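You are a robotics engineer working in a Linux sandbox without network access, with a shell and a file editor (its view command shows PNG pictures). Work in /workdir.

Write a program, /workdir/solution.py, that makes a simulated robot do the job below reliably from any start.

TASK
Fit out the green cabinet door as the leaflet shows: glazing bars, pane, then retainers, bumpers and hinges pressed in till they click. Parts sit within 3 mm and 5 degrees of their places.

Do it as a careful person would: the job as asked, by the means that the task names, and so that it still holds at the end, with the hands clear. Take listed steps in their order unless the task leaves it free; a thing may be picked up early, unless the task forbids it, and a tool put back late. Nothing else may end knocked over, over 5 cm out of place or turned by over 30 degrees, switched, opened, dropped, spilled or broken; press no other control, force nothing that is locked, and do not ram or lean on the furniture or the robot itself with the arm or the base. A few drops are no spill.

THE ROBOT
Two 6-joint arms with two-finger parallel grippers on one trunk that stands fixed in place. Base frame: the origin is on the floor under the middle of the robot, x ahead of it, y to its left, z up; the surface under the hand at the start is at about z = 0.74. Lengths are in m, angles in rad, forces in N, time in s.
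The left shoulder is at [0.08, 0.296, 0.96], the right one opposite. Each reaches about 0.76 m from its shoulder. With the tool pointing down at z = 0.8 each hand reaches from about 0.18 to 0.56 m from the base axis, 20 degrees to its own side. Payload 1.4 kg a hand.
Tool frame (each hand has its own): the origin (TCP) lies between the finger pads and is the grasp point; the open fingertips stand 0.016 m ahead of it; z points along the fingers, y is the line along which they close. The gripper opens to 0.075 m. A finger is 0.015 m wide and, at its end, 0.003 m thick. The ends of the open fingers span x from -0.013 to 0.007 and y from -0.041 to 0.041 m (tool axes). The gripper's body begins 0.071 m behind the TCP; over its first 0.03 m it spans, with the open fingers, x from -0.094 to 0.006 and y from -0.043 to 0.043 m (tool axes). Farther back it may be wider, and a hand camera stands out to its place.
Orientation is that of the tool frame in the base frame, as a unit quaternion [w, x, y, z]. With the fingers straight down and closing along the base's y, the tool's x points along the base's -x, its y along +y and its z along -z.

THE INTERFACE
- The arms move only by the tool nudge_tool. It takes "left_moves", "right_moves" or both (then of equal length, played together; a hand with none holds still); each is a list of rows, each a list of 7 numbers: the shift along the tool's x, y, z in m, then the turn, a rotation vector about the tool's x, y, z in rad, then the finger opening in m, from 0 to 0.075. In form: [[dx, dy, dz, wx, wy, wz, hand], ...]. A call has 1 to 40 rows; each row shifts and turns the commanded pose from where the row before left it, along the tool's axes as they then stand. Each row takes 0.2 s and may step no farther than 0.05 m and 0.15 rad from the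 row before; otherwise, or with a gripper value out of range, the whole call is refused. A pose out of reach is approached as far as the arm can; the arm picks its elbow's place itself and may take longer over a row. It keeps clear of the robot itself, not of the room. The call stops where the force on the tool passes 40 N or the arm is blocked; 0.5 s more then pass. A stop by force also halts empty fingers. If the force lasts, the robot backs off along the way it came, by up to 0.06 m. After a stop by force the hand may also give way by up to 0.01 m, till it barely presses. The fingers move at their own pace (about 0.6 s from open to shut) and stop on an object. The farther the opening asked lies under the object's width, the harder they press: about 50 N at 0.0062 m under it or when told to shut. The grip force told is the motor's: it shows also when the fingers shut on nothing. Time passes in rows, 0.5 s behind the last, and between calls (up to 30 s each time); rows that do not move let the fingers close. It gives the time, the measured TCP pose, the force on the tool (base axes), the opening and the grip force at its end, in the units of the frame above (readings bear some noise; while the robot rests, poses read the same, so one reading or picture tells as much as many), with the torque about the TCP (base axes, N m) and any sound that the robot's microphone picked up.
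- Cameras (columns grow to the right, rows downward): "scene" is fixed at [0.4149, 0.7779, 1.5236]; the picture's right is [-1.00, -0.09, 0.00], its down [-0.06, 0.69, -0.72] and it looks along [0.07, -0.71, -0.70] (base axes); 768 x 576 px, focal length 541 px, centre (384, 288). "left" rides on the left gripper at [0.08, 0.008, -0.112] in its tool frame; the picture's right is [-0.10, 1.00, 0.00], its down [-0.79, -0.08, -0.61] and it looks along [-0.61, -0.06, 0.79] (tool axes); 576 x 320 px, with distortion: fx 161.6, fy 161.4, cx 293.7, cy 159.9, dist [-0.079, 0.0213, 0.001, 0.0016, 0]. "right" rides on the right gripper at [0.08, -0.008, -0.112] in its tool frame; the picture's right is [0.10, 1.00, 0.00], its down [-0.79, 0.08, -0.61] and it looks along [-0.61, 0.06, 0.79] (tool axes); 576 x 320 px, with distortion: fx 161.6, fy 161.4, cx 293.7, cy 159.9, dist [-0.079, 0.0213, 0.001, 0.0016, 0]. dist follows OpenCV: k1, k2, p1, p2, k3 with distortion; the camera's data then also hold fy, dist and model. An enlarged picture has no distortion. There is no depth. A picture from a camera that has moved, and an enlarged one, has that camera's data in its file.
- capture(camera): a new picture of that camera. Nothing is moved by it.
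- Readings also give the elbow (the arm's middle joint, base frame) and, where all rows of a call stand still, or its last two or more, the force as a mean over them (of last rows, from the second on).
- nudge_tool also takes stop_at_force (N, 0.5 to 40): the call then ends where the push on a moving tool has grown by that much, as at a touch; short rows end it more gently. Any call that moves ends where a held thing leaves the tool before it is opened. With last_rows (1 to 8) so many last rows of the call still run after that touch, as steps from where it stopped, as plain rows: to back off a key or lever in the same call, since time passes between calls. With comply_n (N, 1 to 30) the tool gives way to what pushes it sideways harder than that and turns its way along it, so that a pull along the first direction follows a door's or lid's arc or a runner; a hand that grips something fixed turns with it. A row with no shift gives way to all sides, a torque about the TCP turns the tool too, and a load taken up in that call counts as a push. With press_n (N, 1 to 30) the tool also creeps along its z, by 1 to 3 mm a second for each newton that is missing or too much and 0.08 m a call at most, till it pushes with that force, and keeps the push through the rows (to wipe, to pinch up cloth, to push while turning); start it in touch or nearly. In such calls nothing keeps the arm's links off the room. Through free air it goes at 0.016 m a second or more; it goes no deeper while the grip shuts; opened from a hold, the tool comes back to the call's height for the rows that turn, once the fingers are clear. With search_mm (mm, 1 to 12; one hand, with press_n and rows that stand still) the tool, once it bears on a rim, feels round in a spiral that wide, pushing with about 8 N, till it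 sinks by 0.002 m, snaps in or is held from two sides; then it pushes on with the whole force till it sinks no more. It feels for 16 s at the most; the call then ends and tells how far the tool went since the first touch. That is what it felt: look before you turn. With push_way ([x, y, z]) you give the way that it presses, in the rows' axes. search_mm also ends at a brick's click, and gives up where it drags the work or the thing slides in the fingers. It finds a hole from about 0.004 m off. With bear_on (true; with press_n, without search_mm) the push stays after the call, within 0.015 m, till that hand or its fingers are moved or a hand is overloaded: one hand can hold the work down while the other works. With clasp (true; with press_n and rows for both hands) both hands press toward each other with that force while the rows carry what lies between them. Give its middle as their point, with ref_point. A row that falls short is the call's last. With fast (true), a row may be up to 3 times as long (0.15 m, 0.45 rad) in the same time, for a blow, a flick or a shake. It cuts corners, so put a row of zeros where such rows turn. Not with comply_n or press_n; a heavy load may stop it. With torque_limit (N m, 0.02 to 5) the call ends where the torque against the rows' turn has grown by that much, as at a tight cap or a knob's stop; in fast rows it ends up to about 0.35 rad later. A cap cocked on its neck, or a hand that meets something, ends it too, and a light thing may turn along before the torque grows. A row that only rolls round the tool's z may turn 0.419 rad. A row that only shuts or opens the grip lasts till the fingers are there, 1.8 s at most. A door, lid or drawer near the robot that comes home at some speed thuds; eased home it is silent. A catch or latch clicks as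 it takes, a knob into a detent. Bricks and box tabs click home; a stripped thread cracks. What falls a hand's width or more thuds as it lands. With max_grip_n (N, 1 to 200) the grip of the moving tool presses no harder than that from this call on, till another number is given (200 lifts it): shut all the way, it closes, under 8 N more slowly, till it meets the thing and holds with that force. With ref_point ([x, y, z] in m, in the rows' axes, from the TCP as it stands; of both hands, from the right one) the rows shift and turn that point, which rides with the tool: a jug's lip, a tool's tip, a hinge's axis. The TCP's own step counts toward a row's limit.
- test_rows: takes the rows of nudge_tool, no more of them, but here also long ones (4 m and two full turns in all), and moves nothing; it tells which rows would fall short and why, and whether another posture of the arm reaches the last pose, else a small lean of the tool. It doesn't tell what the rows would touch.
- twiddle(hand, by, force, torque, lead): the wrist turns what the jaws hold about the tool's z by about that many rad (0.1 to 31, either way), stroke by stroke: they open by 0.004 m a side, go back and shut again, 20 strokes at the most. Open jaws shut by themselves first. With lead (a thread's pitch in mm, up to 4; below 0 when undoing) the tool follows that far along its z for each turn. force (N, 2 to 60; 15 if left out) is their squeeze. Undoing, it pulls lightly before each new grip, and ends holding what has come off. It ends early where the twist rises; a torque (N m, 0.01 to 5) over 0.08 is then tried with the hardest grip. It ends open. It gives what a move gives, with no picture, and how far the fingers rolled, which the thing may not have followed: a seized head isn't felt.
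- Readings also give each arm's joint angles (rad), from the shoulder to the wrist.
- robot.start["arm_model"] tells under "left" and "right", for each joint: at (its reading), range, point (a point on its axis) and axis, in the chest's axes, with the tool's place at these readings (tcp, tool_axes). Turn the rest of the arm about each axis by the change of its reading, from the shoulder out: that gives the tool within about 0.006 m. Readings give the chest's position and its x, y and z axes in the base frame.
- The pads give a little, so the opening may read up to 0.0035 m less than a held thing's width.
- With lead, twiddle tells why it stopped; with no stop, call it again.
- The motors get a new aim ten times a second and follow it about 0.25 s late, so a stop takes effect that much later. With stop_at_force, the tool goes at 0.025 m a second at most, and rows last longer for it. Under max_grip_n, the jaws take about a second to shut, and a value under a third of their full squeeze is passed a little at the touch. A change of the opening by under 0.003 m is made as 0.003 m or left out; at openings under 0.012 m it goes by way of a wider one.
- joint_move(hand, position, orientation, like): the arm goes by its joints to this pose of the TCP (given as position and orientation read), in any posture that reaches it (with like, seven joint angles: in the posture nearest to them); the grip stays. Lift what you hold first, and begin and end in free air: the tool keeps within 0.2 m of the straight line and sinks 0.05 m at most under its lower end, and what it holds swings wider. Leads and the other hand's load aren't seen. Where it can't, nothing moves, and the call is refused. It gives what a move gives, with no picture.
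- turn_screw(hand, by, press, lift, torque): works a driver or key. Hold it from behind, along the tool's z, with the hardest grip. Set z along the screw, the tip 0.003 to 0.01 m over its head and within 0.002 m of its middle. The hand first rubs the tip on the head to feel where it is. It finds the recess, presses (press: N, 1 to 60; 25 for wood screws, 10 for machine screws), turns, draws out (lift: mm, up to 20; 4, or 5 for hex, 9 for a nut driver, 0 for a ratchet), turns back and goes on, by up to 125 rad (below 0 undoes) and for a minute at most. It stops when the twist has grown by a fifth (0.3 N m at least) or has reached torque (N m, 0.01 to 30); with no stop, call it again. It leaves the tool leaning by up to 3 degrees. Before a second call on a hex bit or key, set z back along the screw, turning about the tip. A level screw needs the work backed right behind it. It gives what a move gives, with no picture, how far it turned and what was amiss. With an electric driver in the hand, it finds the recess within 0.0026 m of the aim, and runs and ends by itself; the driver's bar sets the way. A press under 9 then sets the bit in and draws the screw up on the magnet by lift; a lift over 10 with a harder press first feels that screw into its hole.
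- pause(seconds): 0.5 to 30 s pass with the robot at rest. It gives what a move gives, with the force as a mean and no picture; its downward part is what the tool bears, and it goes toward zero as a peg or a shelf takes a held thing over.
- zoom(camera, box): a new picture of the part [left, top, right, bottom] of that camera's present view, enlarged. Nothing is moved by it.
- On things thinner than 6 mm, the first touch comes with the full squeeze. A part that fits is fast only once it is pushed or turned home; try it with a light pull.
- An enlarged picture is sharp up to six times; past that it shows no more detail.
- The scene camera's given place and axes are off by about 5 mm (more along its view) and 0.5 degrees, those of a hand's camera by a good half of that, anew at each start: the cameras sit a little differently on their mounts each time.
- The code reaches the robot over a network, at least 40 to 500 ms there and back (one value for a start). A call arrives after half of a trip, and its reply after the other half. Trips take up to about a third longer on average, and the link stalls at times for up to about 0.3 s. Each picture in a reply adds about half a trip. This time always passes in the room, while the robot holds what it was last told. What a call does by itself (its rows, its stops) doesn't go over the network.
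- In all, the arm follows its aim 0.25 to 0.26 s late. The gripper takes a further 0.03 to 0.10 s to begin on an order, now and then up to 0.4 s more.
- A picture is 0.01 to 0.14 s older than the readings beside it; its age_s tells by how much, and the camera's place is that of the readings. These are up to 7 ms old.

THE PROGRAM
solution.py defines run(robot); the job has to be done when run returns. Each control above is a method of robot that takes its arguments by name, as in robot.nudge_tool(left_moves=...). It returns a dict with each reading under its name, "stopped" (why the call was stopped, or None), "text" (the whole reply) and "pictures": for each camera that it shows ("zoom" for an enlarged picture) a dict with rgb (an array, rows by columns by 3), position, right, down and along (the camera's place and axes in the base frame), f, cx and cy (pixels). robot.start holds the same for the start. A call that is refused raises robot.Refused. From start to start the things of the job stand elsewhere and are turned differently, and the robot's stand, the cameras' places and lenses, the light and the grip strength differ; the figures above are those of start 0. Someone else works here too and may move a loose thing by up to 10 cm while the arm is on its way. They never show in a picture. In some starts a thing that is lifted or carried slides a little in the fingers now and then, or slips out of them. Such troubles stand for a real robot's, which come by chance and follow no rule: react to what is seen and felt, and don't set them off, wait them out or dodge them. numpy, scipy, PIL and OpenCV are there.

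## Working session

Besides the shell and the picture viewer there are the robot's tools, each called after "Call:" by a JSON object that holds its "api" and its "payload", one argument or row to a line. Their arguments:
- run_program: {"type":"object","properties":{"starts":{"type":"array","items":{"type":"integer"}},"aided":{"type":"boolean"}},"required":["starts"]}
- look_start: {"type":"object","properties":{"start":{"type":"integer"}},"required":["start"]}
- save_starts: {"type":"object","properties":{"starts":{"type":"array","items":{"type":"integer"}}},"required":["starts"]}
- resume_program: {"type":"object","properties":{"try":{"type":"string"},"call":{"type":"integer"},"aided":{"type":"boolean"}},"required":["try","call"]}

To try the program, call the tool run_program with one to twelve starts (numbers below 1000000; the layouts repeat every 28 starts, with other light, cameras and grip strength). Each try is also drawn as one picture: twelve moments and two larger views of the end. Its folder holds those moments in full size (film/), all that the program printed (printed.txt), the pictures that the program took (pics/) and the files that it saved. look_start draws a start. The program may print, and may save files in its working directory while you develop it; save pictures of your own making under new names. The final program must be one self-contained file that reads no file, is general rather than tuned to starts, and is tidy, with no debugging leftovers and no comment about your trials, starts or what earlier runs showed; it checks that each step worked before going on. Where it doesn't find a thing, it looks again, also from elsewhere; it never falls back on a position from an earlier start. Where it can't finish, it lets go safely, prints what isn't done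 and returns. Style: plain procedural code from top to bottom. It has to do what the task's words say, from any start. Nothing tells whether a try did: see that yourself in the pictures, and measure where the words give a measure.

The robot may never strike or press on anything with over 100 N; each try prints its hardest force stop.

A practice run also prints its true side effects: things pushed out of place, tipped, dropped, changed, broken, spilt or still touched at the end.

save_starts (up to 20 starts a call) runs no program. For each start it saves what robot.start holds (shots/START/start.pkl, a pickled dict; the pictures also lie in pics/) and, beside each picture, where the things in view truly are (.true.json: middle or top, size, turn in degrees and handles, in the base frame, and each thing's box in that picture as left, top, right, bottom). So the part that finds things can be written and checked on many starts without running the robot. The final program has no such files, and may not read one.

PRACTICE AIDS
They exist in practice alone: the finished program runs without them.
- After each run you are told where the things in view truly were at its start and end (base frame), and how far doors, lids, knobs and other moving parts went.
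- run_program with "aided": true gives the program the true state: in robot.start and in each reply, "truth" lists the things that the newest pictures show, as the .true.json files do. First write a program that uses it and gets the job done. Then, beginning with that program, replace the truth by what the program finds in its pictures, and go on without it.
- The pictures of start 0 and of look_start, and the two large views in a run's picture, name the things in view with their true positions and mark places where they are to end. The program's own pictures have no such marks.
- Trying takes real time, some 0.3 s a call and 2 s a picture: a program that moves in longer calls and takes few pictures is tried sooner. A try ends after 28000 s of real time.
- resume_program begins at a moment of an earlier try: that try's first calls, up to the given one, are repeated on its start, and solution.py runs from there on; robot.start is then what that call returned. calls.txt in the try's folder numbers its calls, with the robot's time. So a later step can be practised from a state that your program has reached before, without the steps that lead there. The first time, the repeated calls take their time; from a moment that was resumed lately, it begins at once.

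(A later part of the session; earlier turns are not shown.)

```bash
cd /workdir; ls; wc -l src/*.py; ls dev | head -100; ls runs | tail -20
```

```text
dev
pics
runs
shots
solution.py
src
start0
   95 src/a_math.py
   78 src/b_shapes.py
  299 src/c_arm.py
  219 src/d_see.py
  169 src/e_look.py
  218 src/f_pick.py
  201 src/g_fit.py
  129 src/h_run.py
 1408 total
again.py
build.py
cal.pkl
cal2.pkl
clicks.py
dbg.py
e1.py
e10.py
e11.py
e12.py
e13.py
e14.py
e15.py
e16.py
e17.py
e18.py
e2.py
e20.py
e3.py
e4.py
e5.py
e6.py
e7.py
e8.py
e9.py
ed.py
kin.py
landx.py
lib.py
mont.py
nearx.py
raw.py
res.sh
rubs.py
slides.py
sol_021.py
sol_026.py
sol_027.py
sol_030.py
sol_031.py
sol_033.py
sum.sh
t1.py
t10.py
t11.py
t12.py
t13.py
t14.py
t15.py
t16.py
t17.py
t18.py
t19.py
t2.py
t21.py
t22.py
t23.py
t3.py
t4.py
t5.py
t6.py
t7.py
t8.py
t9.py
vis.py
033_start57
033_start58
033_start59
033_start60
033_start61
033_start62
033_start63
033_start64
033_start65
033_start66
033_start67
034_start59
034_start60
034_start62
034_start64
034_start67
034_start68
034_start69
034_start70
035_start67
```

```bash
cd /workdir; cat src/h_run.py; cat dev/build.py; cat dev/e20.py
```

```text
# ---------------------------------------------------------------- the job

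STAGE = flat(-0.105, 0.07, TOP * MM)     # a spot on the door's near rail that both hands reach
ASIDE = flat(-0.185, 0, 0, -np.pi / 2)   # a spot on the table before the door, where a bar can be gripped anew


def take_turn(hands, name):
    """One hand works at a time, while the other waits at its side."""
    park(hands['right' if name == 'left' else 'left'])
    return hands[name]


def set_down(hand, kind, place, spot, fitted):
    """Move a part to a spot from which it can be taken on, and tell where it has come to rest."""
    pick(hand, kind, place, spot, fitted)
    carry(hand, spot)
    land(hand, spot, np.zeros(3), fitted, spot, 0.012)
    lean(hand, spot, push(hand, spot, kind['grip'] * [1, 0, 0], -UP))
    place = flat(*held_pose(hand)[:2, 3], spot[2, 3], yaw_of(held_pose(hand)))
    let_go(hand)
    log('STAGED', place[:3, 3] * 1e3, true_part(kind['name'], place[:3, 3]))  #D
    return place


def stand_clear(hands):
    """Empty the hands and bring them up to a safe height. A part that is not yet fast goes back where it was."""
    for hand in hands.values():
        if hand['held'] and not hand['clicked']:
            put_back(hand)
        elif hand['grip'] == 0:
            let_go(hand)
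        height = apply(tool(hand), FINGERTIP)[2]
        if height < CLEAR - 0.015:
            rise(hand, CLEAR - height)


def put_in(hand, kind, place, target, fitted):
    """Take a part from its place and set it in the door, pressing home those that click."""
    seat = {GREEN: seat_bar, BLUE: seat_pane}.get(kind['colour'], seat_peg)
    target = facing(hand, kind, target)
    if place is None:
        place = find(hand, kind, fitted)
    if seat is seat_bar and choose_grasp(hand, kind, place, target) is None:
        place = set_down(hand, kind, place, ASIDE, fitted)
    pick(hand, kind, place, target, fitted)
    carry(hand, target)
    checkpoint('carried%d' % len(fitted), *DBG['hands'].values(), target, fitted)  #D
    for _ in range(8 if seat is seat_peg else 4):
        if seat(hand, target, fitted) or hand['clicked']:
            break
        log('AGAIN')  #D
    else:
        raise Trouble('the %s would not go in' % kind['name'])
    if seat is seat_peg:
        press_home(hand, target, fitted)
    let_go(hand)
    if not shows_in_place(hand, kind, target, fitted) and not hand['clicked']:
        raise Trouble('the %s does not show in its place' % kind['name'])


def press_again(hands, kind, target, fitted):
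    """Grip a part that is in its hole anew, with the hand that stands more upright over it, and press it home."""
    hand = take_turn(hands, 'left' if target[1, 3] > 0.05 else 'right')
    target = facing(hand, kind, target)
    take_hold(hand, kind, target, target, fitted)
    press_home(hand, target, fitted)
    let_go(hand)


def fit_part(hands, name, kind, target, fitted):
    """Put a part in and make it fast, trying again after a mishap. False if it is in but has not clicked."""
    for hand in hands.values():
        hand.update(clicked=False, mishaps=0)
    staged, placed, presses = None, False, 0
    for _ in range(10):
        try:
            stand_clear(hands)
            fast = any(hand['clicked'] for hand in hands.values()) or placed and kind['colour'] in (GREEN, BLUE)
            if fast or presses == 3:
                log('DONE', kind['name'], true_part(kind['name'], target[:3, 3]))  #D
                fitted.append((kind['shape'], target))
                checkpoint('done%d' % len(fitted), hands['left'], hands['right'], fitted)  #D
                return fast
            if placed:
                log('PRESS AGAIN')  #D
                presses += 1
                press_again(hands, kind, target, fitted)
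            elif name == 'right' and kind['name'] == 'hinge' and staged is None:
                left = take_turn(hands, 'left')
                staged = set_down(left, kind, find(left, kind, fitted), STAGE, fitted)
            else:
                put_in(take_turn(hands, name), kind, staged, target, fitted)
                placed = True
        except Trouble as trouble:
            log('TROUBLE', trouble, [true_part(kind['name'], np.array(t['centre']) - [0.535, -0.05, 0.74]) for t in DBG.get('truth', []) if kind['name'].split()[-1] in t['name']])  #D
            print('Trying again: %s.' % trouble)
            for hand in hands.values():
                hand['mishaps'] += 1
    raise Trouble('the %s could not be fitted' % kind['name'])


STEPS = ([('left', 'long bar', flat(0, 0, NOTCH * MM, -np.pi / 2))]
         + [('left', 'short bar', flat(0, y * MM, NOTCH * MM)) for y in SHORT_BARS]
         + [('right', 'pane', flat(0, 0, LEDGE * MM, np.pi / 2))]
         + [('left', 'retainer', flat(x * MM, y * MM, 0.012)) for x, y in RETAINER_HOLES]
         + [('left', 'bumper', flat(x * MM, y * MM, 0.0115)) for x, y in BUMPER_HOLES]
         + [(name, 'hinge', flat(x * MM, y * MM, 0.010)) for name, (x, y) in zip(('right', 'left'), CUPS)])


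def run(robot):
    hands = {name: make_hand(robot, name) for name in ('left', 'right')}
    DBG['hands'] = hands  #D
    fitted = []
    try:
        for name in ('right', 'left'):
            get_bearings(take_turn(hands, name))
        for name, part, target in STEPS:
            if not fit_part(hands, name, KINDS[part], target, fitted):
                print('Not done: a %s is in its hole but did not click.' % part)
        log('FINISHED')  #D
    except (Trouble, robot.Refused) as trouble:
        log('CRASH', __import__('traceback').format_exc()[-400:])  #D
        print('Stopped: %s. Not done: %s.' % (trouble, ', '.join(part for _, part, _ in STEPS[len(fitted):])))
    try:
        stand_clear(hands)
        for hand in hands.values():
            park(hand)
    except (Trouble, robot.Refused) as trouble:
        print('The hands are not parked: %s.' % trouble)
import sys, glob, re
mode = sys.argv[1]
files = sorted(glob.glob('/workdir/src/*.py'))
parts = [open(f).read() for f in files]
if mode == 'final':
    text = ''.join(l for l in ''.join(parts).splitlines(True) if not l.rstrip().endswith('#D'))
    open('/workdir/solution.py', 'w').write(text.rstrip() + '\n')
else:
    text = parts[0] + open('/workdir/dev/dbg.py').read() + ''.join(parts[1:])
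    open('/workdir/dev/lib.py', 'w').write(text)
    if mode != 'lib':
        text += ''.join(open(f).read() for f in sys.argv[2:])
        text += '''
_run = run
def run(robot):
    try:
        _run(robot)
    finally:
        flush_pics()
'''
        open('/workdir/solution.py', 'w').write(text)
compile(text, 'solution.py', 'exec')
print(len(text.splitlines()), 'lines')

def run(robot):
    hands = DBG['hands'] = {name: make_hand(robot, name) for name in ('left', 'right')}
    fitted = []
    get_bearings(take_turn(hands, 'left'))
    for name, part, target in STEPS[:3]:
        fit_part(hands, name, KINDS[part], target, fitted)
```

```bash
cd /workdir; cat src/a_math.py src/b_shapes.py src/c_arm.py
```

```text
import cv2
import numpy as np
from scipy.spatial import ConvexHull
from scipy.spatial.transform import Rotation

MM = 1e-3
UP = np.array([0.0, 0.0, 1.0])


# ---------------------------------------------------------------- poses

def unit(vector):
    return vector / (np.linalg.norm(vector) + 1e-12)


def rot(vector):
    return cv2.Rodrigues(np.array(vector, float))[0]


def rotvec(R):
    return Rotation.from_matrix(R).as_rotvec()


def pose(R, p):
    T = np.eye(4)
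    T[:3, :3], T[:3, 3] = R, p
    return T


def flat(x, y, z, yaw=0.0):
    return pose(rot([0, 0, yaw]), [x, y, z])


def inv(T):
    return pose(T[:3, :3].T, -T[:3, :3].T @ T[:3, 3])


def apply(T, points):
    return np.asarray(points) @ T[:3, :3].T + T[:3, 3]


def raised(T, height):
    return flat(0, 0, height) @ T


def yaw_of(T):
    return np.arctan2(T[1, 0], T[0, 0])


def lean_of(T):
    return np.arccos(np.clip(T[2, 2], -1, 1))


def moved(T, step):
    """T after a shift and a turn along its own axes."""
    return T @ pose(rot(step[3:]), step[:3])


def tipped(T, pivot, shift, turn):
    """T after a turn about one of its points and a shift."""
    return T @ pose(rot(turn), pivot + shift) @ flat(*-pivot)


def between(A, B):
    """The step, along A's axes, that takes A to B."""
    D = inv(A) @ B
    return np.r_[D[:3, 3], rotvec(D[:3, :3])]


def shifted(T, step):
    """T after a shift and a turn along the base's axes."""
    return pose(rot(step[3:]) @ T[:3, :3], T[:3, 3] + step[:3])


def gap(A, B):
    """The step, along the base's axes, that takes A to B."""
    return np.r_[B[:3, 3] - A[:3, 3], rotvec(B[:3, :3] @ A[:3, :3].T)]


def spread_about(point, spreads):
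    """The covariance of a step whose turn is about a point other than the origin."""
    lever = np.eye(6)
    lever[:3, 3:] = np.cross(point, np.eye(3)).T
    return lever @ np.diag(np.square(spreads)) @ lever.T


def from_axes(axes, position):
    U, _, V = np.linalg.svd(np.array(axes, float).T)
    return pose(U @ V, position)


class Trouble(Exception):
    """A step did not work."""


# ---------------------------------------------------------------- shapes, in mm

WOOD, GREEN, DARK, HOLE, WHITE, GREY, METAL, BLUE, GLASS, HAND, VAGUE = range(11)
# How each surface looks beside the table top: the coolness of its hue, its log brightness and their spreads.
LOOKS = np.array([[0, -0.1, 0.15, 0.35], [1.25, -0.6, 0.3, 0.45], [0.9, -1.4, 0.6, 0.45], [0.1, -0.6, 0.3, 0.6],
                  [0.75, 0.15, 0.2, 0.45], [1.0, -0.5, 0.2, 0.4], [0.85, 0.2, 0.2, 0.4], [2.4, -0.5, 0.5, 0.5],
                  [0.6, -0.1, 0.25, 0.4]])
SIDE_LOOK = {GREEN: DARK}


def box(x, y, z, look):
    low, high = np.sort(np.array([x, y, z], float) * MM).T
    corners = np.array([[a, b, c] for a in (low[0], high[0]) for b in (low[1], high[1]) for c in (low[2], high[2])])
    lines = [(corners[i], corners[i | k]) for i in range(8) for k in (1, 2, 4) if not i & k]
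    planes = np.c_[np.r_[np.eye(3), -np.eye(3)], np.r_[-high, low]]
    return dict(planes=planes, lines=lines, corners=corners, look=look)


def cylinder(x, y, radius, z, look):
    solid = box((x - radius, x + radius), (y - radius, y + radius), z, look)
    return dict(solid, planes=solid['planes'][[2, 5]], lines=[], round=np.array([x, y, radius, *z]) * MM)


def hull(points, look):
    points = np.array(points, float) * MM
    return dict(planes=np.unique(ConvexHull(points).equations.round(7), axis=0), lines=[], corners=points, look=look)


def gripper_shape(opening):
    shape = [box((-100, 10), (-52, 52), (-200, -62), HAND)]
    for s in (1, -1):
        cuts = [[(x, s * (opening / MM / 2 + y), z) for x in xs for y in ys] for z, xs, ys in
                ((17, (-4, 7.8), (-0.6, 3.5)), (-8, (-20, 8), (-0.6, 8.5)), (-66, (-92, 9), (-0.6, 35)))]
        shape += [hull(cuts[0] + cuts[1], HAND), hull(cuts[1] + cuts[2], HAND)]
    return shape


# The door's frame is the frame of all places: its origin lies on the table under the door's middle,
# x points to the hinge side and y along the door.
TOP, LEDGE, NOTCH = 22, 17, 5
SHORT_BARS = [-41, 41]
RETAINER_HOLES = [(0, -137), (87, 0), (0, 137), (-87, 0)]
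BUMPER_HOLES = [(-105, -155), (-105, 155)]
CUPS = [(107.4, -110), (107.4, 110)]


def door_shape():
    shape = []
    for s in (1, -1):
        shape += [box((s * 80, s * 130), (-180, 180), (0.8, TOP), GREEN), box((-130, 130), (s * 130, s * 180), (0.8, TOP), GREEN),
                  box((s * 72, s * 80), (-130, 130), (0.8, NOTCH), GREEN), box((-80, 80), (s * 122, s * 130), (0.8, NOTCH), GREEN)]
        shape += [box((s * 72, s * 80), y, (0.8, LEDGE), GREEN) for y in ((-130, -48.6), (-33.4, 33.4), (48.6, 130))]
        shape += [box(x, (s * 122, s * 130), (0.8, LEDGE), GREEN) for x in ((-80, -7.6), (7.6, 80))]
        shape += [box((s * 90, s * 145), (t * 140, t * 195), (0, 14), VAGUE) for t in (1, -1)]
    face = (TOP, TOP + 0.01)
    shape += [cylinder(x, y, 3.25, face, HOLE) for x, y in RETAINER_HOLES + BUMPER_HOLES]
    for x, y in CUPS:
        shape += [cylinder(x, y, 17.55, face, HOLE)] + [cylinder(x - 9.5, y + d, 4.05, face, HOLE) for d in (24.5, -24.5)]
    return shape


DOOR = door_shape()
BAR = (-6.85, 6.85)  # what shows of a bar's width between its bevels
LONG_BAR = [box((-128, 128), BAR, (0, 6), GREEN)] + [
    box(x, BAR, (1.5, 12), GREEN) for x in ((-129.5, -48.6), (-33.4, 33.4), (48.6, 129.5))]
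SHORT_BAR = [box((-79.5, 79.5), BAR, (6, 12), GREEN)] + [
    box((s * 7.6, s * x), BAR, (z, 12), GREEN) for s in (1, -1) for x, z in ((78, 0), (79.5, 1.5))]
PANE = [box((-129, 129), (-79, 79), (0, 4), GLASS), box((-24, 24), (-30, 30), (4.3, 4.31), BLUE),
        box((-24, 24), (-1.5, 1.5), (4, 34), BLUE)]
RETAINER = [cylinder(0, 0, r, z, WHITE) for r, z in (
    (2.1, (0, 10)), (3, (0.9, 10)), (12.4, (10, 12.7)), (7, (10, 23.6)), (6.2, (10, 24.8)))]
BUMPER = [cylinder(0, 0, r, z, GREY) for r, z in ((2.4, (0.6, 11)), (3, (2, 11)), (8, (10.8, 20)), (7.3, (10.8, 21.2)))]
HINGE = [cylinder(0, 0, 17.2, (0, 12), VAGUE), box((-18.9, 2.1), (-32.4, 32.4), (12, 13.5), METAL),
         cylinder(0, 0, 18.2, (12, 13.5), METAL), box((-5, 8), (-6, 6), (13, 26), VAGUE),
         box((-2, 12), (-8, 8), (24, 79.5), VAGUE)] + [cylinder(-9.5, y, 3.8, (1.6, 12), WHITE) for y in (24.5, -24.5)]
BLOCK_TOP = [cylinder(0, 0, 22, (0, 9.9), WOOD)]


# ---------------------------------------------------------------- the arms

JOINTS = [0, 1, 3, 4, 5, 6]
DEAD_BAND = np.array([4.5, 14.5, 9.5, 10.5, 9.5, 8.5]) * 1e-3 # rad that an aim leads its joint before friction gives
BACKLASH = np.array([3.3, 0, 0, 0, 1.3, 1.3]) * 1e-3      # rad, each way
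STIFFNESS = np.array([80.0, 80, 80, 10, 10, 10])          # N m a rad
OPEN = 0.075
TABLE = 0.74
BENT = 0.66                                               # rad of elbow to plan for: a straight arm trips the force stop
FINGERTIP = np.array([6, 0, 15.5]) * MM                 # the fingers' lowest corner when the tool leans
# What the readings get wrong: the base's pose, joint offsets, joint scales, sag and the tool's place.
ERROR_SPREAD = np.r_[0.05, 0.05, 0.008, 0.003, 0.003, 0.15, np.full(6, 0.05), np.full(6, 0.008),
                     0.01, 0.015, 0.01, 0.005, np.full(3, 0.002)]


def make_hand(robot, name):
    model = robot.start['arm_model'][name]
    chest = np.array(robot.start['chest position'])
    axes = np.array(model['axis'])[JOINTS]
    home = from_axes(model['tool_axes'], model['tcp'] + chest)
    at = np.array(model['at'])[JOINTS]
    lens = robot.start['pictures'][name]
    hand = dict(robot=robot, name=name, side=1 if name == 'left' else -1, at=at, home=home, lens=lens,
                limits=np.array(model['range'])[JOINTS], points=np.array(model['point'])[JOINTS] + chest,
                axes=axes / np.linalg.norm(axes, axis=1)[:, None],
                mount=inv(home) @ from_axes([lens['right'], lens['down'], lens['along']], lens['position']),
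                aim=at, aim_pose=home, q=at, slack=np.zeros(6), grip=OPEN, clicked=False, gain=np.ones(3),
                base=flat(0, 0, -TABLE), errors=np.zeros(len(ERROR_SPREAD)), sightings=[], fix=np.zeros(6),
                held=None, adrift=False, mishaps=0)
    take_reading(hand, robot.start)
    return hand


def chain(hand, q):
    """The tool's pose in the base frame, and a point on each joint's axis with that axis."""
    T, points, axes = np.eye(4), [], []
    for point, axis, angle in zip(hand['points'], hand['axes'], q - hand['at']):
        points.append(apply(T, point))
        axes.append(T[:3, :3] @ axis)
        R = rot(axis * angle)
        T = T @ pose(R, point - R @ point)
    return T @ hand['home'], np.array(points), np.array(axes)


def jacobian(hand, q, point=(0, 0, 0), frame=np.eye(4)):
    T, points, axes = chain(hand, q)
    return np.vstack([frame[:3, :3] @ np.cross(axes, apply(T, point) - points).T, frame[:3, :3] @ axes.T])


def true_angles(hand, q, errors):
    T, points, axes = chain(hand, q)
    lever = np.cross(apply(T, [-0.044, 0, -0.12]) - points, -UP)
    load = (lever * axes).sum(1)[1:5] / [0.3, 0.3, 0.12, 0.12]
    return q + errors[6:12] + errors[12:18] * (q - hand['at']) + np.r_[0, errors[18:22] * load, 0]


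def modelled(hand, q, errors):
    """Where the tool is in the door's frame when its links stand at the read angles q."""
    base = moved(hand['base'], errors[:6])
    return base @ chain(hand, true_angles(hand, q, errors))[0] @ flat(*errors[22:])


def tool_at(hand, q):
    return shifted(modelled(hand, q, hand['errors']), hand['fix'])


def links(hand):
    return hand['q'] + hand['slack']


def tool(hand):
    return tool_at(hand, links(hand))


def camera(hand):
    return tool(hand) @ hand['mount']


def true_jacobian(hand, q, point=(0, 0, 0)):
    return jacobian(hand, true_angles(hand, q, hand['errors']), point, moved(hand['base'], hand['errors'][:6]))


def calibrate(hand):
    """Fit the arm's errors to all poses in which its camera has seen the door."""
    weight = 1 / np.array([0.001, 0.001, 0.001, 0.004, 0.004, 0.004])

    def misses(errors):
        seen = [gap(modelled(hand, q, errors), T) * weight for q, T in hand['sightings']]
        return np.concatenate(seen + [errors / ERROR_SPREAD])

    for _ in range(2):
        errors = hand['errors']
        miss = misses(errors)
        J = np.array([misses(errors + step) - miss for step in np.eye(len(errors)) * 1e-5]).T / 1e-5
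        hand['errors'] = errors - np.linalg.lstsq(J, miss, rcond=None)[0]


def solve(hand, goal, q=None, elbow=0.47):
    """The read angles that put the tool at the goal, or None if the arm cannot get there."""
    q = (hand['q'] if q is None else q).copy()
    low, high = hand['limits'][:, 0] + 0.04, hand['limits'][:, 1] - 0.01
    low[2] = elbow
    for _ in range(40):
        miss = gap(tool_at(hand, q), goal)
        if np.abs(miss).max() < 2e-5:
            return q
        J = true_jacobian(hand, q)
        step = np.linalg.solve(J.T @ J + 1e-5 * np.eye(6), J.T @ miss)
        q = np.clip(q + step * min(1, 0.4 / np.abs(step).max()), low, high)
    return None


def leaning(point, yaw, tilt):
    """The tool with its fingertips at a point, facing along yaw and leaning back from upright by tilt."""
    R = rot([0, 0, yaw]) @ rot([0, -tilt, 0]) @ np.diag([-1.0, 1, -1])
    return pose(R, point - R @ FINGERTIP)


def from_base(hand, x, y, z, yaw, tilt):
    """A tool pose given in the robot's base frame, with y and yaw (degrees) to the hand's own side."""
    base = moved(hand['base'], hand['errors'][:6])
    return base @ leaning(np.array([x, hand['side'] * y, z]), hand['side'] * np.radians(yaw), np.radians(tilt))


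def foot_of(hand):
    return apply(moved(hand['base'], hand['errors'][:6]), hand['points'][0])[:2]


def outward(hand, point):
    """The yaw of the line from the arm's foot to a point."""
    x, y = point[:2] - foot_of(hand)
    return np.arctan2(y, x)


def listen(hand, reply):
    hand['clicked'] |= 'snap' in reply['text'] or 'click' in reply['text']


def take_reading(hand, reply):
    """Merge the read angles and the finer read position into one set of joint angles."""
    name = hand['name']
    q = np.array(reply[name + '_joint angles'])[JOINTS]
    read = pose(Rotation.from_quat(np.roll(reply[name + '_orientation'], -1)).as_matrix(), reply[name + '_position'])
    weight = np.array([6, 6, 6, 0.8, 0.8, 0.8])
    J = jacobian(hand, q) * weight[:, None]
    q = q + np.linalg.solve(J.T @ J + np.eye(6), J.T @ (gap(chain(hand, q)[0], read) * weight))
    hand['slack'] = np.clip(hand['slack'] - (q - hand['q']), -BACKLASH, BACKLASH)
    listen(hand, reply)
    hand.update(q=q, width=reply[name + '_grip_width'], force=np.array(reply[name + '_wrist_force']))
    note_reply(hand, reply)  #D


def play(hand, aims, fast=False):
    """Send the motors through these joint aims. False if the robot stopped or fell short on the way."""
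    rows = []
    for aim in aims:
        start = hand['aim_pose']
        way = gap(start, chain(hand, aim)[0])
        count = int(max(np.linalg.norm(way[:3]) / 0.045, np.linalg.norm(way[3:]) / 0.14) / (3 if fast else 1)) + 1
        for k in range(1, count + 1):
            following = shifted(start, way * k / count)
            rows.append([*between(hand['aim_pose'], following).tolist(), float(hand['grip'])])
            hand['aim_pose'] = following
        hand['aim'] = aim
    for first in range(0, len(rows), 40):
        reply = hand['robot'].nudge_tool(**{hand['name'] + '_moves': rows[first:first + 40]}, fast=fast)
        take_reading(hand, reply)
        if reply['stopped'] or 'out of reach' in reply['text']:
            hand.update(aim=hand['q'], aim_pose=chain(hand, hand['q'])[0], adrift=True)
            if 'left the tool' in reply['text']:
                hand['held'] = None
                raise Trouble('a part slipped out of the %s hand' % hand['name'])
            return False
    return True


def reach(hand, goal, q=None):
    q = solve(hand, goal, q)
    if q is None:
        raise Trouble('a pose is out of reach')
    return q


def has_room(hand, goals):
    """Whether the arm keeps clear of the robot's own body through these poses."""
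    path = [solve(hand, goal, hand['at']) for goal in goals]
    if any(q is None for q in path):
        return False
    poses = [hand['aim_pose']] + [chain(hand, q)[0] for q in path]
    rows = [[*between(A, B).tolist(), float(hand['grip'])] for A, B in zip(poses, poses[1:])]
    DBG['calls'] += 1  #D
    return 'body' not in hand['robot'].test_rows(**{hand['name'] + '_moves': rows})['text']


def follow(hand, path, load=0.0):
    """Run through joint angles, leading each joint by its friction and by the load it is to bear."""
    aims, lead, previous = [], hand['aim'] - hand['q'], links(hand)
    for q in path:
        moving = np.abs(q - previous) > 0.0003
        lead = np.where(moving, np.sign(q - previous) * (DEAD_BAND + BACKLASH), np.clip(lead, -0.6 * DEAD_BAND, 0.6 * DEAD_BAND))
        aims.append(q + lead - np.where(moving, 0, hand['slack']) + load)
        previous = q
    if not play(hand, aims):
        raise Trouble('the %s arm was stopped' % hand['name'])


def load_for(hand, point, force, torque=(0, 0, 0)):
    """How far the aims must lead the soft joints for a point of the tool to push with this force."""
    return true_jacobian(hand, hand['q'], point).T @ np.r_[force, torque] / STIFFNESS


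def eased(count):
    return (1 - np.cos(np.pi * np.arange(1, count + 1) / count)) / 2


def reset_aim(hand, q):
    """Stops and changes of grip can shift the motors' aim, so give it anew, at angles where the arm stands freely."""
    T = chain(hand, q)[0]
    reply = hand['robot'].joint_move(hand=hand['name'], position=T[:3, 3].tolist(), like=np.insert(q, 2, 0).tolist(),
                                     orientation=np.roll(Rotation.from_matrix(T[:3, :3]).as_quat(), 1).tolist())
    take_reading(hand, reply)
    aim = hand['q'] if reply['stopped'] else q
    hand.update(aim=aim, aim_pose=chain(hand, aim)[0], adrift=bool(reply['stopped']))


def travel(hand, goal):
    """Go to a far pose by the joints."""
    if hand['adrift']:
        reset_aim(hand, hand['q'])
    hand['fix'] = np.zeros(6)
    start, end = links(hand), reach(hand, goal)
    count = int(max(np.abs(end - start).max() / 0.075, np.linalg.norm(gap(tool(hand), goal)[:3]) / 0.025)) + 2
    follow(hand, [start + (end - start) * k for k in eased(count)])
    log('  travel lead', (hand['aim'] - hand['q']) * 1e3) if (np.abs(hand['aim'] - hand['q']) > 2.5 * DEAD_BAND).any() else None  #D


def glide(hand, goal, step=0.012):
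    """Go to a near pose in a straight line."""
    start, path = tool(hand), [links(hand)]
    way = gap(start, goal)
    for k in eased(int(max(np.linalg.norm(way[:3]) / step, np.linalg.norm(way[3:]) / 0.06)) + 2):
        path.append(reach(hand, shifted(start, way * k), path[-1]))
    follow(hand, path[1:])
    return path[-1]


def hover(hand, goal):
    """Glide down through free air, and take what the joints then lack as an error in the motors' aim."""
    if tool(hand)[2, 3] < goal[2, 3] + 0.01:
        glide(hand, raised(goal, 0.02))
    lack = glide(hand, goal) - links(hand)
    drift = np.sign(lack) * np.clip(np.abs(lack) - 0.004, 0, 0.03)
    log('  hover', lack * 1e3) if np.abs(lack).max() > 0.01 else None  #D
    if drift.any():
        hand.update(aim=hand['aim'] - drift, aim_pose=chain(hand, hand['aim'] - drift)[0], adrift=True)


def drawn_in(hand, goal):
    """The goal, brought toward the robot as far as the arm's reach demands."""
    back = -flat(0, 0, 0, outward(hand, goal[:3, 3]))[:3, 0]
    for distance in (0, 0.01, 0.025, 0.05, 0.08):
        nearer = flat(*distance * back) @ goal
        if solve(hand, nearer, elbow=BENT) is not None:
            return nearer
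    raise Trouble('a pose is out of reach')


def rise(hand, height):
    glide(hand, drawn_in(hand, raised(tool(hand), height)), height / 4)


def fine_angles(hand, goal, point):
    """Angles that put a point of the tool where the goal has it, leaving the two coarsest joints as they stand."""
    q, coarse, fine = reach(hand, goal), [0, 2], [1, 3, 4, 5]
    J = true_jacobian(hand, q, point) * np.array([1, 1, 1, 0.03, 0.03, 0.1])[:, None]
    change = np.zeros(6)
    change[coarse] = (links(hand) - q)[coarse]
    change[fine] = np.linalg.lstsq(J[:, fine], -J @ change, rcond=None)[0]
    return q + change


def come_down(hand, goal, point, above, below):
    """Line the tool up over the goal and lower it steadily. Friction allows no small steps, so all have a run-up."""
    if np.linalg.norm(gap(tool(hand), raised(goal, above))[:2]) > 0.003:
        glide(hand, raised(goal, above))
    for _ in range(3):
        q = fine_angles(hand, goal, point)
        off = np.abs(q - links(hand)) > np.array([np.inf] * 4 + [0.002, 0.003])
        if off.any():
            back = np.where(off, q - DEAD_BAND - 0.02, hand['q'])
            play(hand, [back, back, np.where(off, q + DEAD_BAND + BACKLASH, hand['q'])])
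    high, low = (np.r_[fine_angles(hand, raised(goal, height), point)[:4], links(hand)[4:]] for height in (above + 0.004, -below))
    count = int((above + below) / 0.002) + 3
    follow(hand, [high] + [high + (low - high) * k / count for k in range(count + 1)])


def set_grip(hand, opening):
    hand.update(grip=opening, adrift=True)
    play(hand, [hand['q']])
```

```bash
cd /workdir; cat src/d_see.py src/e_look.py
```

```text
# ---------------------------------------------------------------- matching shapes to pictures

WOOD_RGB = np.array([175.0, 130.0, 78.0])


def project(picture, points):
    return points[..., :2] / np.maximum(points[..., 2:], 1e-3) * picture['f'] + picture['centre']


def rays(picture, pixels):
    return np.c_[(pixels - picture['centre']) / picture['f'], np.ones(len(pixels))]


def appearance(rgb):
    level = np.log(rgb + 6)
    return np.stack([1 - (level[..., 0] - level[..., 2]) / 0.77, level[..., 1] - np.log(136)], -1)


def entry(solid, eye, directions):
    """How far along each ray it enters the convex solid."""
    planes = solid['planes']
    rate = planes[:, :3] @ directions.T
    rate[rate == 0] = 1e-12
    t = -(planes[:, :3] @ eye + planes[:, 3])[:, None] / rate
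    near, far = np.where(rate < 0, t, 0).max(0), np.where(rate > 0, t, np.inf).min(0)
    if 'round' in solid:
        off = eye[:2] - solid['round'][:2]
        a, b = directions[:, 0] ** 2 + directions[:, 1] ** 2 + 1e-12, directions[:, :2] @ off
        root = np.sqrt(np.maximum(b * b - a * (off @ off - solid['round'][2] ** 2), 0))
        near, far = np.maximum(near, (-b - root) / a), np.minimum(far, (-b + root) / a)
    return np.where((near < far) & (near > 0), near, np.inf)


def cast(bodies, directions):
    """Depth and look of what each ray meets. A body is a shape and its pose before the camera."""
    depth, look = np.full(len(directions), np.inf), np.full(len(directions), WOOD)
    for shape, T in bodies:
        eye, local = inv(T)[:3, 3], directions @ T[:3, :3]
        for solid in shape:
            t = entry(solid, eye, local)
            hit = np.flatnonzero(t < depth)
            on_top = eye[2] + t[hit] * local[hit, 2] > solid['corners'][-1, 2] - 2e-5
            if solid['look'] == GREEN:
                # A painted side that is seen at a glancing angle mirrors what lies behind it.
                face = (solid['planes'] @ np.c_[eye + t[hit, None] * local[hit], np.ones(len(hit))].T).argmax(0)
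                shows = on_top | (np.abs(local[hit, face % 3]) > 0.1 * np.linalg.norm(local[hit], axis=1))
                hit, on_top = hit[shows], on_top[shows]
            look[hit] = np.where(on_top, solid['look'], SIDE_LOOK.get(solid['look'], solid['look']))
            depth[hit] = t[hit]
    return depth, look


def outline(shape, eye):
    """Points along all edges of a shape, and the edges' directions there."""
    points, tangents = [], []
    for solid in shape:
        lines = list(solid['lines'])
        if 'round' in solid:
            x, y, r, low, high = solid['round']
            a = np.linspace(0, 2 * np.pi, int(2 * np.pi * r / (0.5 * MM)), endpoint=False)
            for z in (low, high):
                points.append(np.c_[x + r * np.cos(a), y + r * np.sin(a), np.full(len(a), z)])
                tangents.append(np.c_[-np.sin(a), np.cos(a), 0 * a])
            toward = np.arctan2(eye[1] - y, eye[0] - x)
            aside = np.arccos(min(1, r / np.hypot(eye[0] - x, eye[1] - y)))
            for b in (toward - aside, toward + aside):
                lines.append([np.array([x + r * np.cos(b), y + r * np.sin(b), z]) for z in (low, high)])
        for p, q in lines:
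            count = int(np.linalg.norm(q - p) / (0.7 * MM)) + 1
            points.append(p + np.outer((np.arange(count) + 0.5) / count, q - p))
            tangents.append(np.tile((q - p) / np.linalg.norm(q - p), (count, 1)))
    return np.vstack(points), np.vstack(tangents)


def visible_edges(picture, shape, T, others):
    """The edge points that show in the picture: point, pixel, normal and the looks on both sides."""
    points, tangents = outline(shape, inv(T)[:3, 3])
    seen = apply(T, points)
    pixels = project(picture, seen)
    size = np.array(picture['rgb'].shape[1::-1])
    keep = (seen[:, 2] > 0.02) & (pixels > 6).all(1) & (pixels < size - 7).all(1)
    points, seen, pixels = points[keep], seen[keep], pixels[keep]
    along = project(picture, seen + 1e-5 * tangents[keep] @ T[:3, :3].T) - pixels
    along /= np.linalg.norm(along, axis=1)[:, None] + 1e-12
    bodies = [(shape, T)] + others
    cells = np.c_[pixels // 4, seen[:, 2] // 0.003, np.arctan2(along[:, 1], along[:, 0]) % np.pi // 0.5]
    keep = np.unique(cells @ [1, 1e3, 1e6, 1e9], return_index=True)[1]
    keep = keep[cast(bodies, rays(picture, pixels[keep]))[0] > seen[keep, 2] - 0.7 * MM]
    points, pixels, normals = points[keep], pixels[keep], along[keep, ::-1] * [1, -1]
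    look = cast(bodies, rays(picture, np.vstack([pixels + k * normals for k in (-2.5, -0.15, 0.15, 2.5)])))[1].reshape(4, -1)
    keep = (look[0] == look[1]) & (look[2] == look[3]) & (look[1] != look[2]) & (look < HAND).all(0)
    return points[keep], pixels[keep], normals[keep], look[1, keep], look[2, keep]


def find_edges(picture, pixels, normals, inner, outer, reach):
    """How far along its normal each edge really lies, and whether it was found at all."""
    s = np.arange(-reach - 3, reach + 3.01, 0.5)
    profile = 0
    for k in (-1.2, 0, 1.2):
        at = ((pixels + k * normals[:, ::-1] * [1, -1])[:, None] + s[:, None] * normals[:, None]).astype(np.float32)
        profile = profile + cv2.remap(picture['rgb'], at[..., 0], at[..., 1], cv2.INTER_CUBIC, borderMode=cv2.BORDER_REPLICATE) / 3
    profile = np.maximum(profile, 0)
    looks = appearance(profile)
    before, after = looks[:, :-10], looks[:, 10:]
    inner, outer = LOOKS[inner][:, None], LOOKS[outer][:, None]
    wanted = (outer - inner)[..., :2]
    telling = wanted / (outer ** 2 + inner ** 2)[..., 2:]
    step = ((after - before) * telling).sum(2) / (wanted * telling).sum(2)
    unlike = (((after - outer[..., :2]) / outer[..., 2:]) ** 2 + ((before - inner[..., :2]) / inner[..., 2:]) ** 2).sum(2) / 6
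    change = profile[:, 8:] - profile[:, :-8]
    slope = ((profile[:, 6:-2] + profile[:, 5:-3] - profile[:, 3:-5] - profile[:, 2:-6]) * change).sum(2)
    slope /= np.linalg.norm(change, axis=2) + 1
    middle = slope[:, 1:-1]
    peak = (middle >= slope[:, :-2]) & (middle > slope[:, 2:]) & (middle > 6) & (step > 0.25)
    score = peak * np.minimum(step, 1) * np.sqrt(np.abs(middle)) / (1 + unlike) / (1 + 0.5 * (s[5:-5] / reach) ** 2)
    i, j = np.arange(len(pixels)), score.argmax(1) + 1
    a, b, c = slope[i, j - 1], slope[i, j], slope[i, j + 1]
    return s[j + 4] + 0.25 * (c - a) / np.maximum(2 * b - a - c, 1e-6), score.max(1) > 0


def match(pictures, shape, guess, spread, others, reaches, riders=(), start=None):
    """Fit a shape's pose before the camera to its edges in pictures taken from one place.

    spread is the guess's uncertainty along the shape's axes, others are bodies that stay put and riders
    bodies that move with it. Gives the pose, the share of edges that agree (of all, and of those that
    run in the worst direction), their count and a score.
    """
    T = guess if start is None else start
    prior = np.diag(1 / np.square(spread)) if np.ndim(spread) == 1 else np.linalg.inv(spread)
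    for reach in reaches:
        found, expected = [np.zeros((0, 7))], np.zeros((2, 2))
        for picture in pictures:
            around = list(others) + [(rider, T @ place) for rider, place in riders]
            points, pixels, normals, inner, outer = visible_edges(picture, shape, T, around)
            if len(points):
                offset, ok = find_edges(picture, pixels, normals, inner, outer, reach)
                edges = pixels + offset[:, None] * normals
                picture['dbg'][id(shape)] = (pixels, edges, ok)  #D
                slack = np.maximum(1, picture['f'] * 0.22 * MM / apply(T, points)[:, 2:])
                found.append(np.c_[points, rays(picture, edges)[:, :2], normals * picture['f'] / slack][ok])
                expected += normals.T @ normals
        points, edges, normals = np.split(np.vstack(found), [3, 5], axis=1)
        if len(points) < 6:
            return dict(pose=T, share=0.0, weakest=0.0, count=0, score=0.0)
        for scale in np.geomspace(reach, max(reach / 6, 0.6), 8):
            seen = apply(T, points)
            miss = ((edges - seen[:, :2] / seen[:, 2:]) * normals).sum(1)
            pull = np.c_[normals, -(normals * seen[:, :2]).sum(1) / seen[:, 2]] / seen[:, 2:] @ T[:3, :3]
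            J = np.c_[pull, np.cross(points, pull)]
            weight = 1 / (1 + (miss / scale) ** 2) ** 2 / max(scale, 1.5) ** 2
            info = J.T @ (J * weight[:, None]) + prior
            T = moved(T, np.linalg.solve(info, J.T @ (weight * miss) + prior @ between(T, guess)))
    agreeing, away = normals[np.abs(miss) < 1.5], between(T, guess)
    agreeing /= np.linalg.norm(agreeing, axis=1)[:, None]
    count, share = len(agreeing), len(agreeing) / np.trace(expected)
    weakest = np.linalg.eigvals(np.linalg.solve(expected + np.eye(2), agreeing.T @ agreeing)).real.min()
    score = count * np.sqrt(share) * np.exp(-0.07 * np.sqrt(away @ prior @ away))
    return dict(pose=T, share=share, weakest=weakest, count=count, score=score)


def best_of(fits):
    return max(fits, key=lambda fit: fit['score'])


def search(pictures, shape, fit, guess, spread, others, reaches, steps, riders=()):
    """Try to better a fit by matching anew from poses that lie some steps off it."""
    for step in steps:
        for sign in (1, -1):
            other = match(pictures, shape, guess, spread, others, reaches, riders, moved(fit['pose'], sign * np.array(step)))
            fit = best_of([fit, other])
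    return fit


def surface_map(picture, kind):
    """1 where a pixel has the colour of that kind of surface."""
    rgb = cv2.GaussianBlur(picture['rgb'], (0, 0), 0.7)
    cool, bright = np.moveaxis(appearance(rgb), -1, 0)
    green = np.log((rgb[..., 1] + 6) / (rgb[..., 0] + 6))
    masks = {GREEN: (cool > 0.6) & (cool < 2) & (bright < -0.4) & (green > 0.1),
             BLUE: (cool > 1.9) & (rgb[..., 2] > 1.2 * rgb[..., 1]),
             WHITE: (cool > 0.55) & (cool < 1.3) & (bright > 0.05),
             GREY: (cool > 0.7) & (cool < 1.6) & (bright > -0.9) & (bright < 0.2) & (green < 0.14),
             METAL: (cool > 0.5) & (cool < 1.4) & (bright > -0.5)}
    return masks[kind].astype(np.float32)


def candidates(picture, camera, shape, kind, level, yaws, hidden, cell, count):
    """Likely poses of a shape that stands on the table, from a top view of its colour at one level."""
    half = int(0.5 / cell)
    ground = (np.mgrid[-half:half + 1, -half:half + 1].T * cell).reshape(-1, 2)
    ahead = camera[:2, 2] / np.linalg.norm(camera[:2, 2])
    ground = ground + camera[:2, 3] + 0.2 * ahead
    pixels = project(picture, apply(inv(camera), np.c_[ground, np.full(len(ground), level)]))
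    pixels = pixels.reshape(2 * half + 1, -1, 2).astype(np.float32)
    evidence = 2 * surface_map(picture, kind) - 1
    height, width = evidence.shape
    coarse = np.mgrid[1:width:4, 1:height:4].T
    covered = np.isfinite(cast(hidden, rays(picture, coarse.reshape(-1, 2)))[0]).reshape(coarse.shape[:2])
    evidence[cv2.resize(covered.astype(np.uint8), (width, height), interpolation=cv2.INTER_NEAREST) > 0] = 0
    top_view = cv2.remap(evidence, pixels[..., 0], pixels[..., 1], cv2.INTER_LINEAR)
    solids = [s for s in shape if s['look'] == kind and s['corners'][-1, 2] > 0.005 * (kind != BLUE)]
    radius = int(max(np.linalg.norm(s['corners'][:, :2], axis=1).max() for s in solids) / cell) + 7
    grid = (np.mgrid[-radius:radius + 1, -radius:radius + 1].T * cell).reshape(-1, 2)
    best, best_yaw = np.full(top_view.shape, -1.0), np.zeros(top_view.shape)
    for yaw in yaws:
        local = np.c_[grid @ rot([0, 0, yaw])[:2, :2], np.full(len(grid), -1e3)]
        inside = np.isfinite(cast([(solids, flat(0, 0, -1e3))], local)[0]).reshape(2 * radius + 1, -1)
        distance = cv2.distanceTransform((~inside).astype(np.uint8), cv2.DIST_L2, 3)
        rim = (distance > 2) & (distance < 6)
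        score = cv2.filter2D(top_view, -1, (inside / inside.sum() - rim / rim.sum()).astype(np.float32) / 2)
        best_yaw[score > best], best = yaw, np.maximum(best, score)
    found = []
    while len(found) < count and best.max() > 0.3:
        row, column = np.unravel_index(best.argmax(), best.shape)
        found.append((flat(*ground[row * (2 * half + 1) + column], 0, best_yaw[row, column]), best.max()))
        cv2.circle(best, (int(column), int(row)), 12, -1, -1)
    return found


# ---------------------------------------------------------------- looking

def snap(hand, window):
    """An enlarged picture of a window of the hand's camera, balanced on the table's colour."""
    reply = hand['robot'].zoom(camera=hand['name'], box=[float(k) for k in window])
    listen(hand, reply)
    shot = reply['pictures']['zoom']
    sample = shot['rgb'][::4, ::4].reshape(-1, 3) + 1.0
    wood = sample[(sample[:, 0] > 1.5 * sample[:, 2]) & (sample[:, 0] > sample[:, 1]) & (sample[:, 0] > 70)]
    if len(wood) > 0.15 * len(sample):
        hand['gain'] = WOOD_RGB / np.median(wood, axis=0)
    picture = dict(rgb=(shot['rgb'] * hand['gain']).astype(np.float32), f=shot['f'],
                   centre=np.array([shot['cx'], shot['cy']]) - 0.5)
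    note_picture(hand, picture, shot)  #D
    return picture


def whole_view(hand):
    height, width = hand['lens']['rgb'].shape[:2]
    return snap(hand, [0, 0, width, height])


def close_up(hand, points, margin):
    """A picture of just these points of the door's frame, with a margin in pixels."""
    lens = hand['lens']
    size = np.array(lens['rgb'].shape[1::-1])
    seen = apply(inv(camera(hand)), np.atleast_2d(points))
    seen[:, 2] = np.maximum(seen[:, 2], np.maximum(0.02, np.linalg.norm(seen[:, :2], axis=1) / 2.2))
    K = np.array([[lens['f'], 0, lens['cx']], [0, lens['fy'], lens['cy']], [0, 0, 1]])
    pixels = cv2.projectPoints(seen, np.zeros(3), np.zeros(3), K, np.array(lens['dist'], float))[0][:, 0]
    low, high = np.clip(pixels.min(0) - margin, 0, size), np.clip(pixels.max(0) + margin, 0, size)
    half = size / 2 * np.clip(((high - low) / size).max(), 1 / 6, 1)
    middle = np.clip((low + high) / 2, half, size - half)
    return snap(hand, np.clip(np.r_[middle - half, middle + half], 0, np.r_[size, size]))


def own_bodies(hand):
    """The gripper and what it holds, as its camera sees them."""
    T = inv(hand['mount'])
    held = hand['held']
    return [(gripper_shape(hand['width']), T)] + ([(held['kind']['shape'], T @ held['pose'])] if held else [])


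def sight_door(hand, fitted, pictures, spread=(0.003, 0.012), reaches=(9, 5, 3, 2), learn=False):
    """Correct the hand's idea of its pose by the door in these pictures."""
    view, others = camera(hand), own_bodies(hand)
    covariance = spread_about(view[:3, 3], np.repeat(spread, 3))
    fit = best_of(match(pictures, DOOR, inv(view), covariance, others, reaches[k:], fitted) for k in (0, 1))
    if fit['share'] < 0.8 and spread[0] > 0.01:
        steps = np.eye(6)[:2] * 1.5 * spread[0]
        fit = search(pictures, DOOR, fit, inv(view), covariance, others, reaches[1:], steps, fitted)
    seen = inv(fit['pose']) @ inv(hand['mount'])
    log('  door', round(fit['share'], 2), fit['count'], gap(tool(hand), seen) * 1e3)  #D
    if fit['share'] < (0.68 if learn else 0.45) or fit['count'] < 80:
        return False
    if learn:
        hand['sightings'].append((links(hand), seen))
        calibrate(hand)
    hand['fix'] = gap(modelled(hand, links(hand), hand['errors']), seen)
    return True


def fingertip_pixels(pictures):
    """The two fingertips, which stay dark in all pictures while the room behind them changes."""
    first = pictures[0]
    brightest = 0
    for picture in pictures:
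        shift = np.c_[np.eye(2), first['centre'] - picture['centre']]
        brightest = np.maximum(brightest, cv2.warpAffine(picture['rgb'][..., 0], shift, first['rgb'].shape[1::-1],
                                                         borderMode=cv2.BORDER_REPLICATE))
    brightest = cv2.GaussianBlur(brightest, (0, 0), 0.8)
    dark = brightest < (np.percentile(brightest, 4) + np.median(brightest)) / 2
    labels = cv2.connectedComponents(cv2.morphologyEx(dark.astype(np.uint8), cv2.MORPH_OPEN, np.ones((3, 3))))[1]
    touching = np.bincount(labels[-3], minlength=3)
    tips = []
    for label in np.argsort(-touching[1:])[:2] + 1:
        rows, columns = np.nonzero(labels == label)
        if touching[label] < 20 or np.ptp(columns[rows < rows.min() + 12]) > 22:
            return None
        tips.append([columns[rows < rows.min() + 4].mean(), rows.min() - 0.5])
    return np.array(sorted(tips))


def place_camera(hand, pictures):
    """Find the camera's true place on the gripper from where it sees the open fingertips."""
    tips = fingertip_pixels(pictures)
    if tips is None:
        return False
    directions = rays(pictures[0], tips) @ hand['mount'][:3, :3].T
    across = [np.eye(3) - np.outer(d, d) / (d @ d) for d in directions]
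    ends = [FINGERTIP + [0, s * (hand['width'] / 2 + 1.3 * MM), 0] for s in (-1, 1)]
    place = np.linalg.solve(sum(across), sum(A @ end for A, end in zip(across, ends)))
    log('mount', tips.ravel(), (place - hand['mount'][:3, 3]) @ hand['mount'][:3, :3] * 1e3, [round(float(np.linalg.norm(A @ (end - place))) * 1e3, 2) for A, end in zip(across, ends)])  #D
    if np.linalg.norm(place - hand['mount'][:3, 3]) > 0.04 or np.linalg.norm(across[0] @ (ends[0] - place)) > 0.001:
        return False
    change = flat(*(hand['mount'][:3, 3] - place))
    hand['mount'] = pose(hand['mount'][:3, :3], place)
    hand['sightings'] = [(q, T @ change) for q, T in hand['sightings']]
    return True


def fit_door(hand, picture):
    """The best fit of the door anywhere in a picture, or None."""
    eye, others, spread, fits = camera(hand), own_bodies(hand), [0.04] * 3 + [0.12] * 3, []
    steps = np.diag([0.025, 0.025, 0.02, 0, 0, 0.15])[[1, 0, 5, 2, 1, 0]]
    for place, _ in candidates(picture, eye, DOOR, GREEN, TOP * MM, np.radians(range(0, 180, 12)), others, 0.005, 2):
        guess = inv(eye) @ place
        fits.append(match([picture], DOOR, guess, spread, others, (20, 12, 8, 5, 3, 2)))
    if not fits:
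        return None
    fit = best_of(fits)
    fit = search([picture], DOOR, fit, fit['pose'], spread, others, (12, 8, 5, 3, 2), steps)
    fits = [match([picture], DOOR, fit['pose'] @ flat(0, 0, 0, turn), spread, others, (5, 3, 2)) for turn in (0, np.pi)]
    log('door fits', [(round(f['share'], 2), f['count']) for f in fits])  #D
    return best_of(fits)


def find_door(hand):
    """Look for the door from above and make its frame the hand's frame."""
    for view in ((0.40, 0.06, 1.0, -30, 12), (0.36, 0.10, 0.96, -20, 20), (0.42, 0.2, 1.0, -50, 20), (0.40, 0.3, 1.0, 0, 15)):
        travel(hand, from_base(hand, *view))
        fit = fit_door(hand, whole_view(hand))
        if fit and fit['share'] > 0.72 and fit['count'] > 200:
            door = camera(hand) @ fit['pose']
            hand['base'] = inv(flat(door[0, 3], door[1, 3], 0, yaw_of(door))) @ hand['base']
            hand['sightings'].append((links(hand), inv(fit['pose']) @ inv(hand['mount'])))
            calibrate(hand)
            return
    raise Trouble('the door was not found')


def get_bearings(hand):
    """Find the door, then learn the arm's errors and its camera's place from several views of it."""
    def fingertips():
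        x, y = hand['lens']['cx'], hand['lens']['cy']
        return snap(hand, [x - 90, y - 62, x + 90, y + 38])

    hand['grip'], fingers = OPEN, []
    for view in ((0.32, 0.42, 0.98, 10, 0), (0.34, 0.33, 0.94, 0, 0), (0.30, 0.22, 0.92, 0, 0)):
        travel(hand, from_base(hand, *view))
        fingers.append(fingertips())
    find_door(hand)
    views = ((0.40, 0.08, 0.88, -25, 12), (0.47, 0.06, 0.88, -75, 30), (0.43, 0.03, 0.86, 0, 33),
             (0.50, 0.02, 0.88, -35, 47), (0.40, 0.14, 0.92, -50, 35))
    placed = False
    for k, view in enumerate(views + views):
        if k >= len(views) and placed and len(hand['sightings']) >= 4:
            break
        travel(hand, from_base(hand, *view))
        pictures = [whole_view(hand)]
        if sight_door(hand, [], pictures, (0.015, 0.05), (16, 10, 6, 3)):
            pictures.append(close_up(hand, [[x, y, 0.02] for x in (-0.02, 0.13) for y in (-0.12, 0.12)], 0))
            sight_door(hand, [], pictures, reaches=(4, 3, 2), learn=True)
        if not placed:
            fingers.append(fingertips())
            placed = place_camera(hand, fingers)
    if not placed or len(hand['sightings']) < 4:
        raise Trouble('the %s hand could not get its bearings' % hand['name'])
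    calibrate(hand)
    log('errors', hand['errors'] * 1e3, 'door in base', inv(moved(hand['base'], hand['errors'][:6]))[:3, 3] * 1e3)  #D
    for q, T in hand['sightings']: log('  res', gap(modelled(hand, q, hand['errors']), T) * 1e3)  #D


def park(hand):
    goal = from_base(hand, 0.32, 0.42, 0.98, 25, 10)
    if np.linalg.norm(gap(tool(hand), goal)[:3]) > 0.03:
        travel(hand, goal)
```

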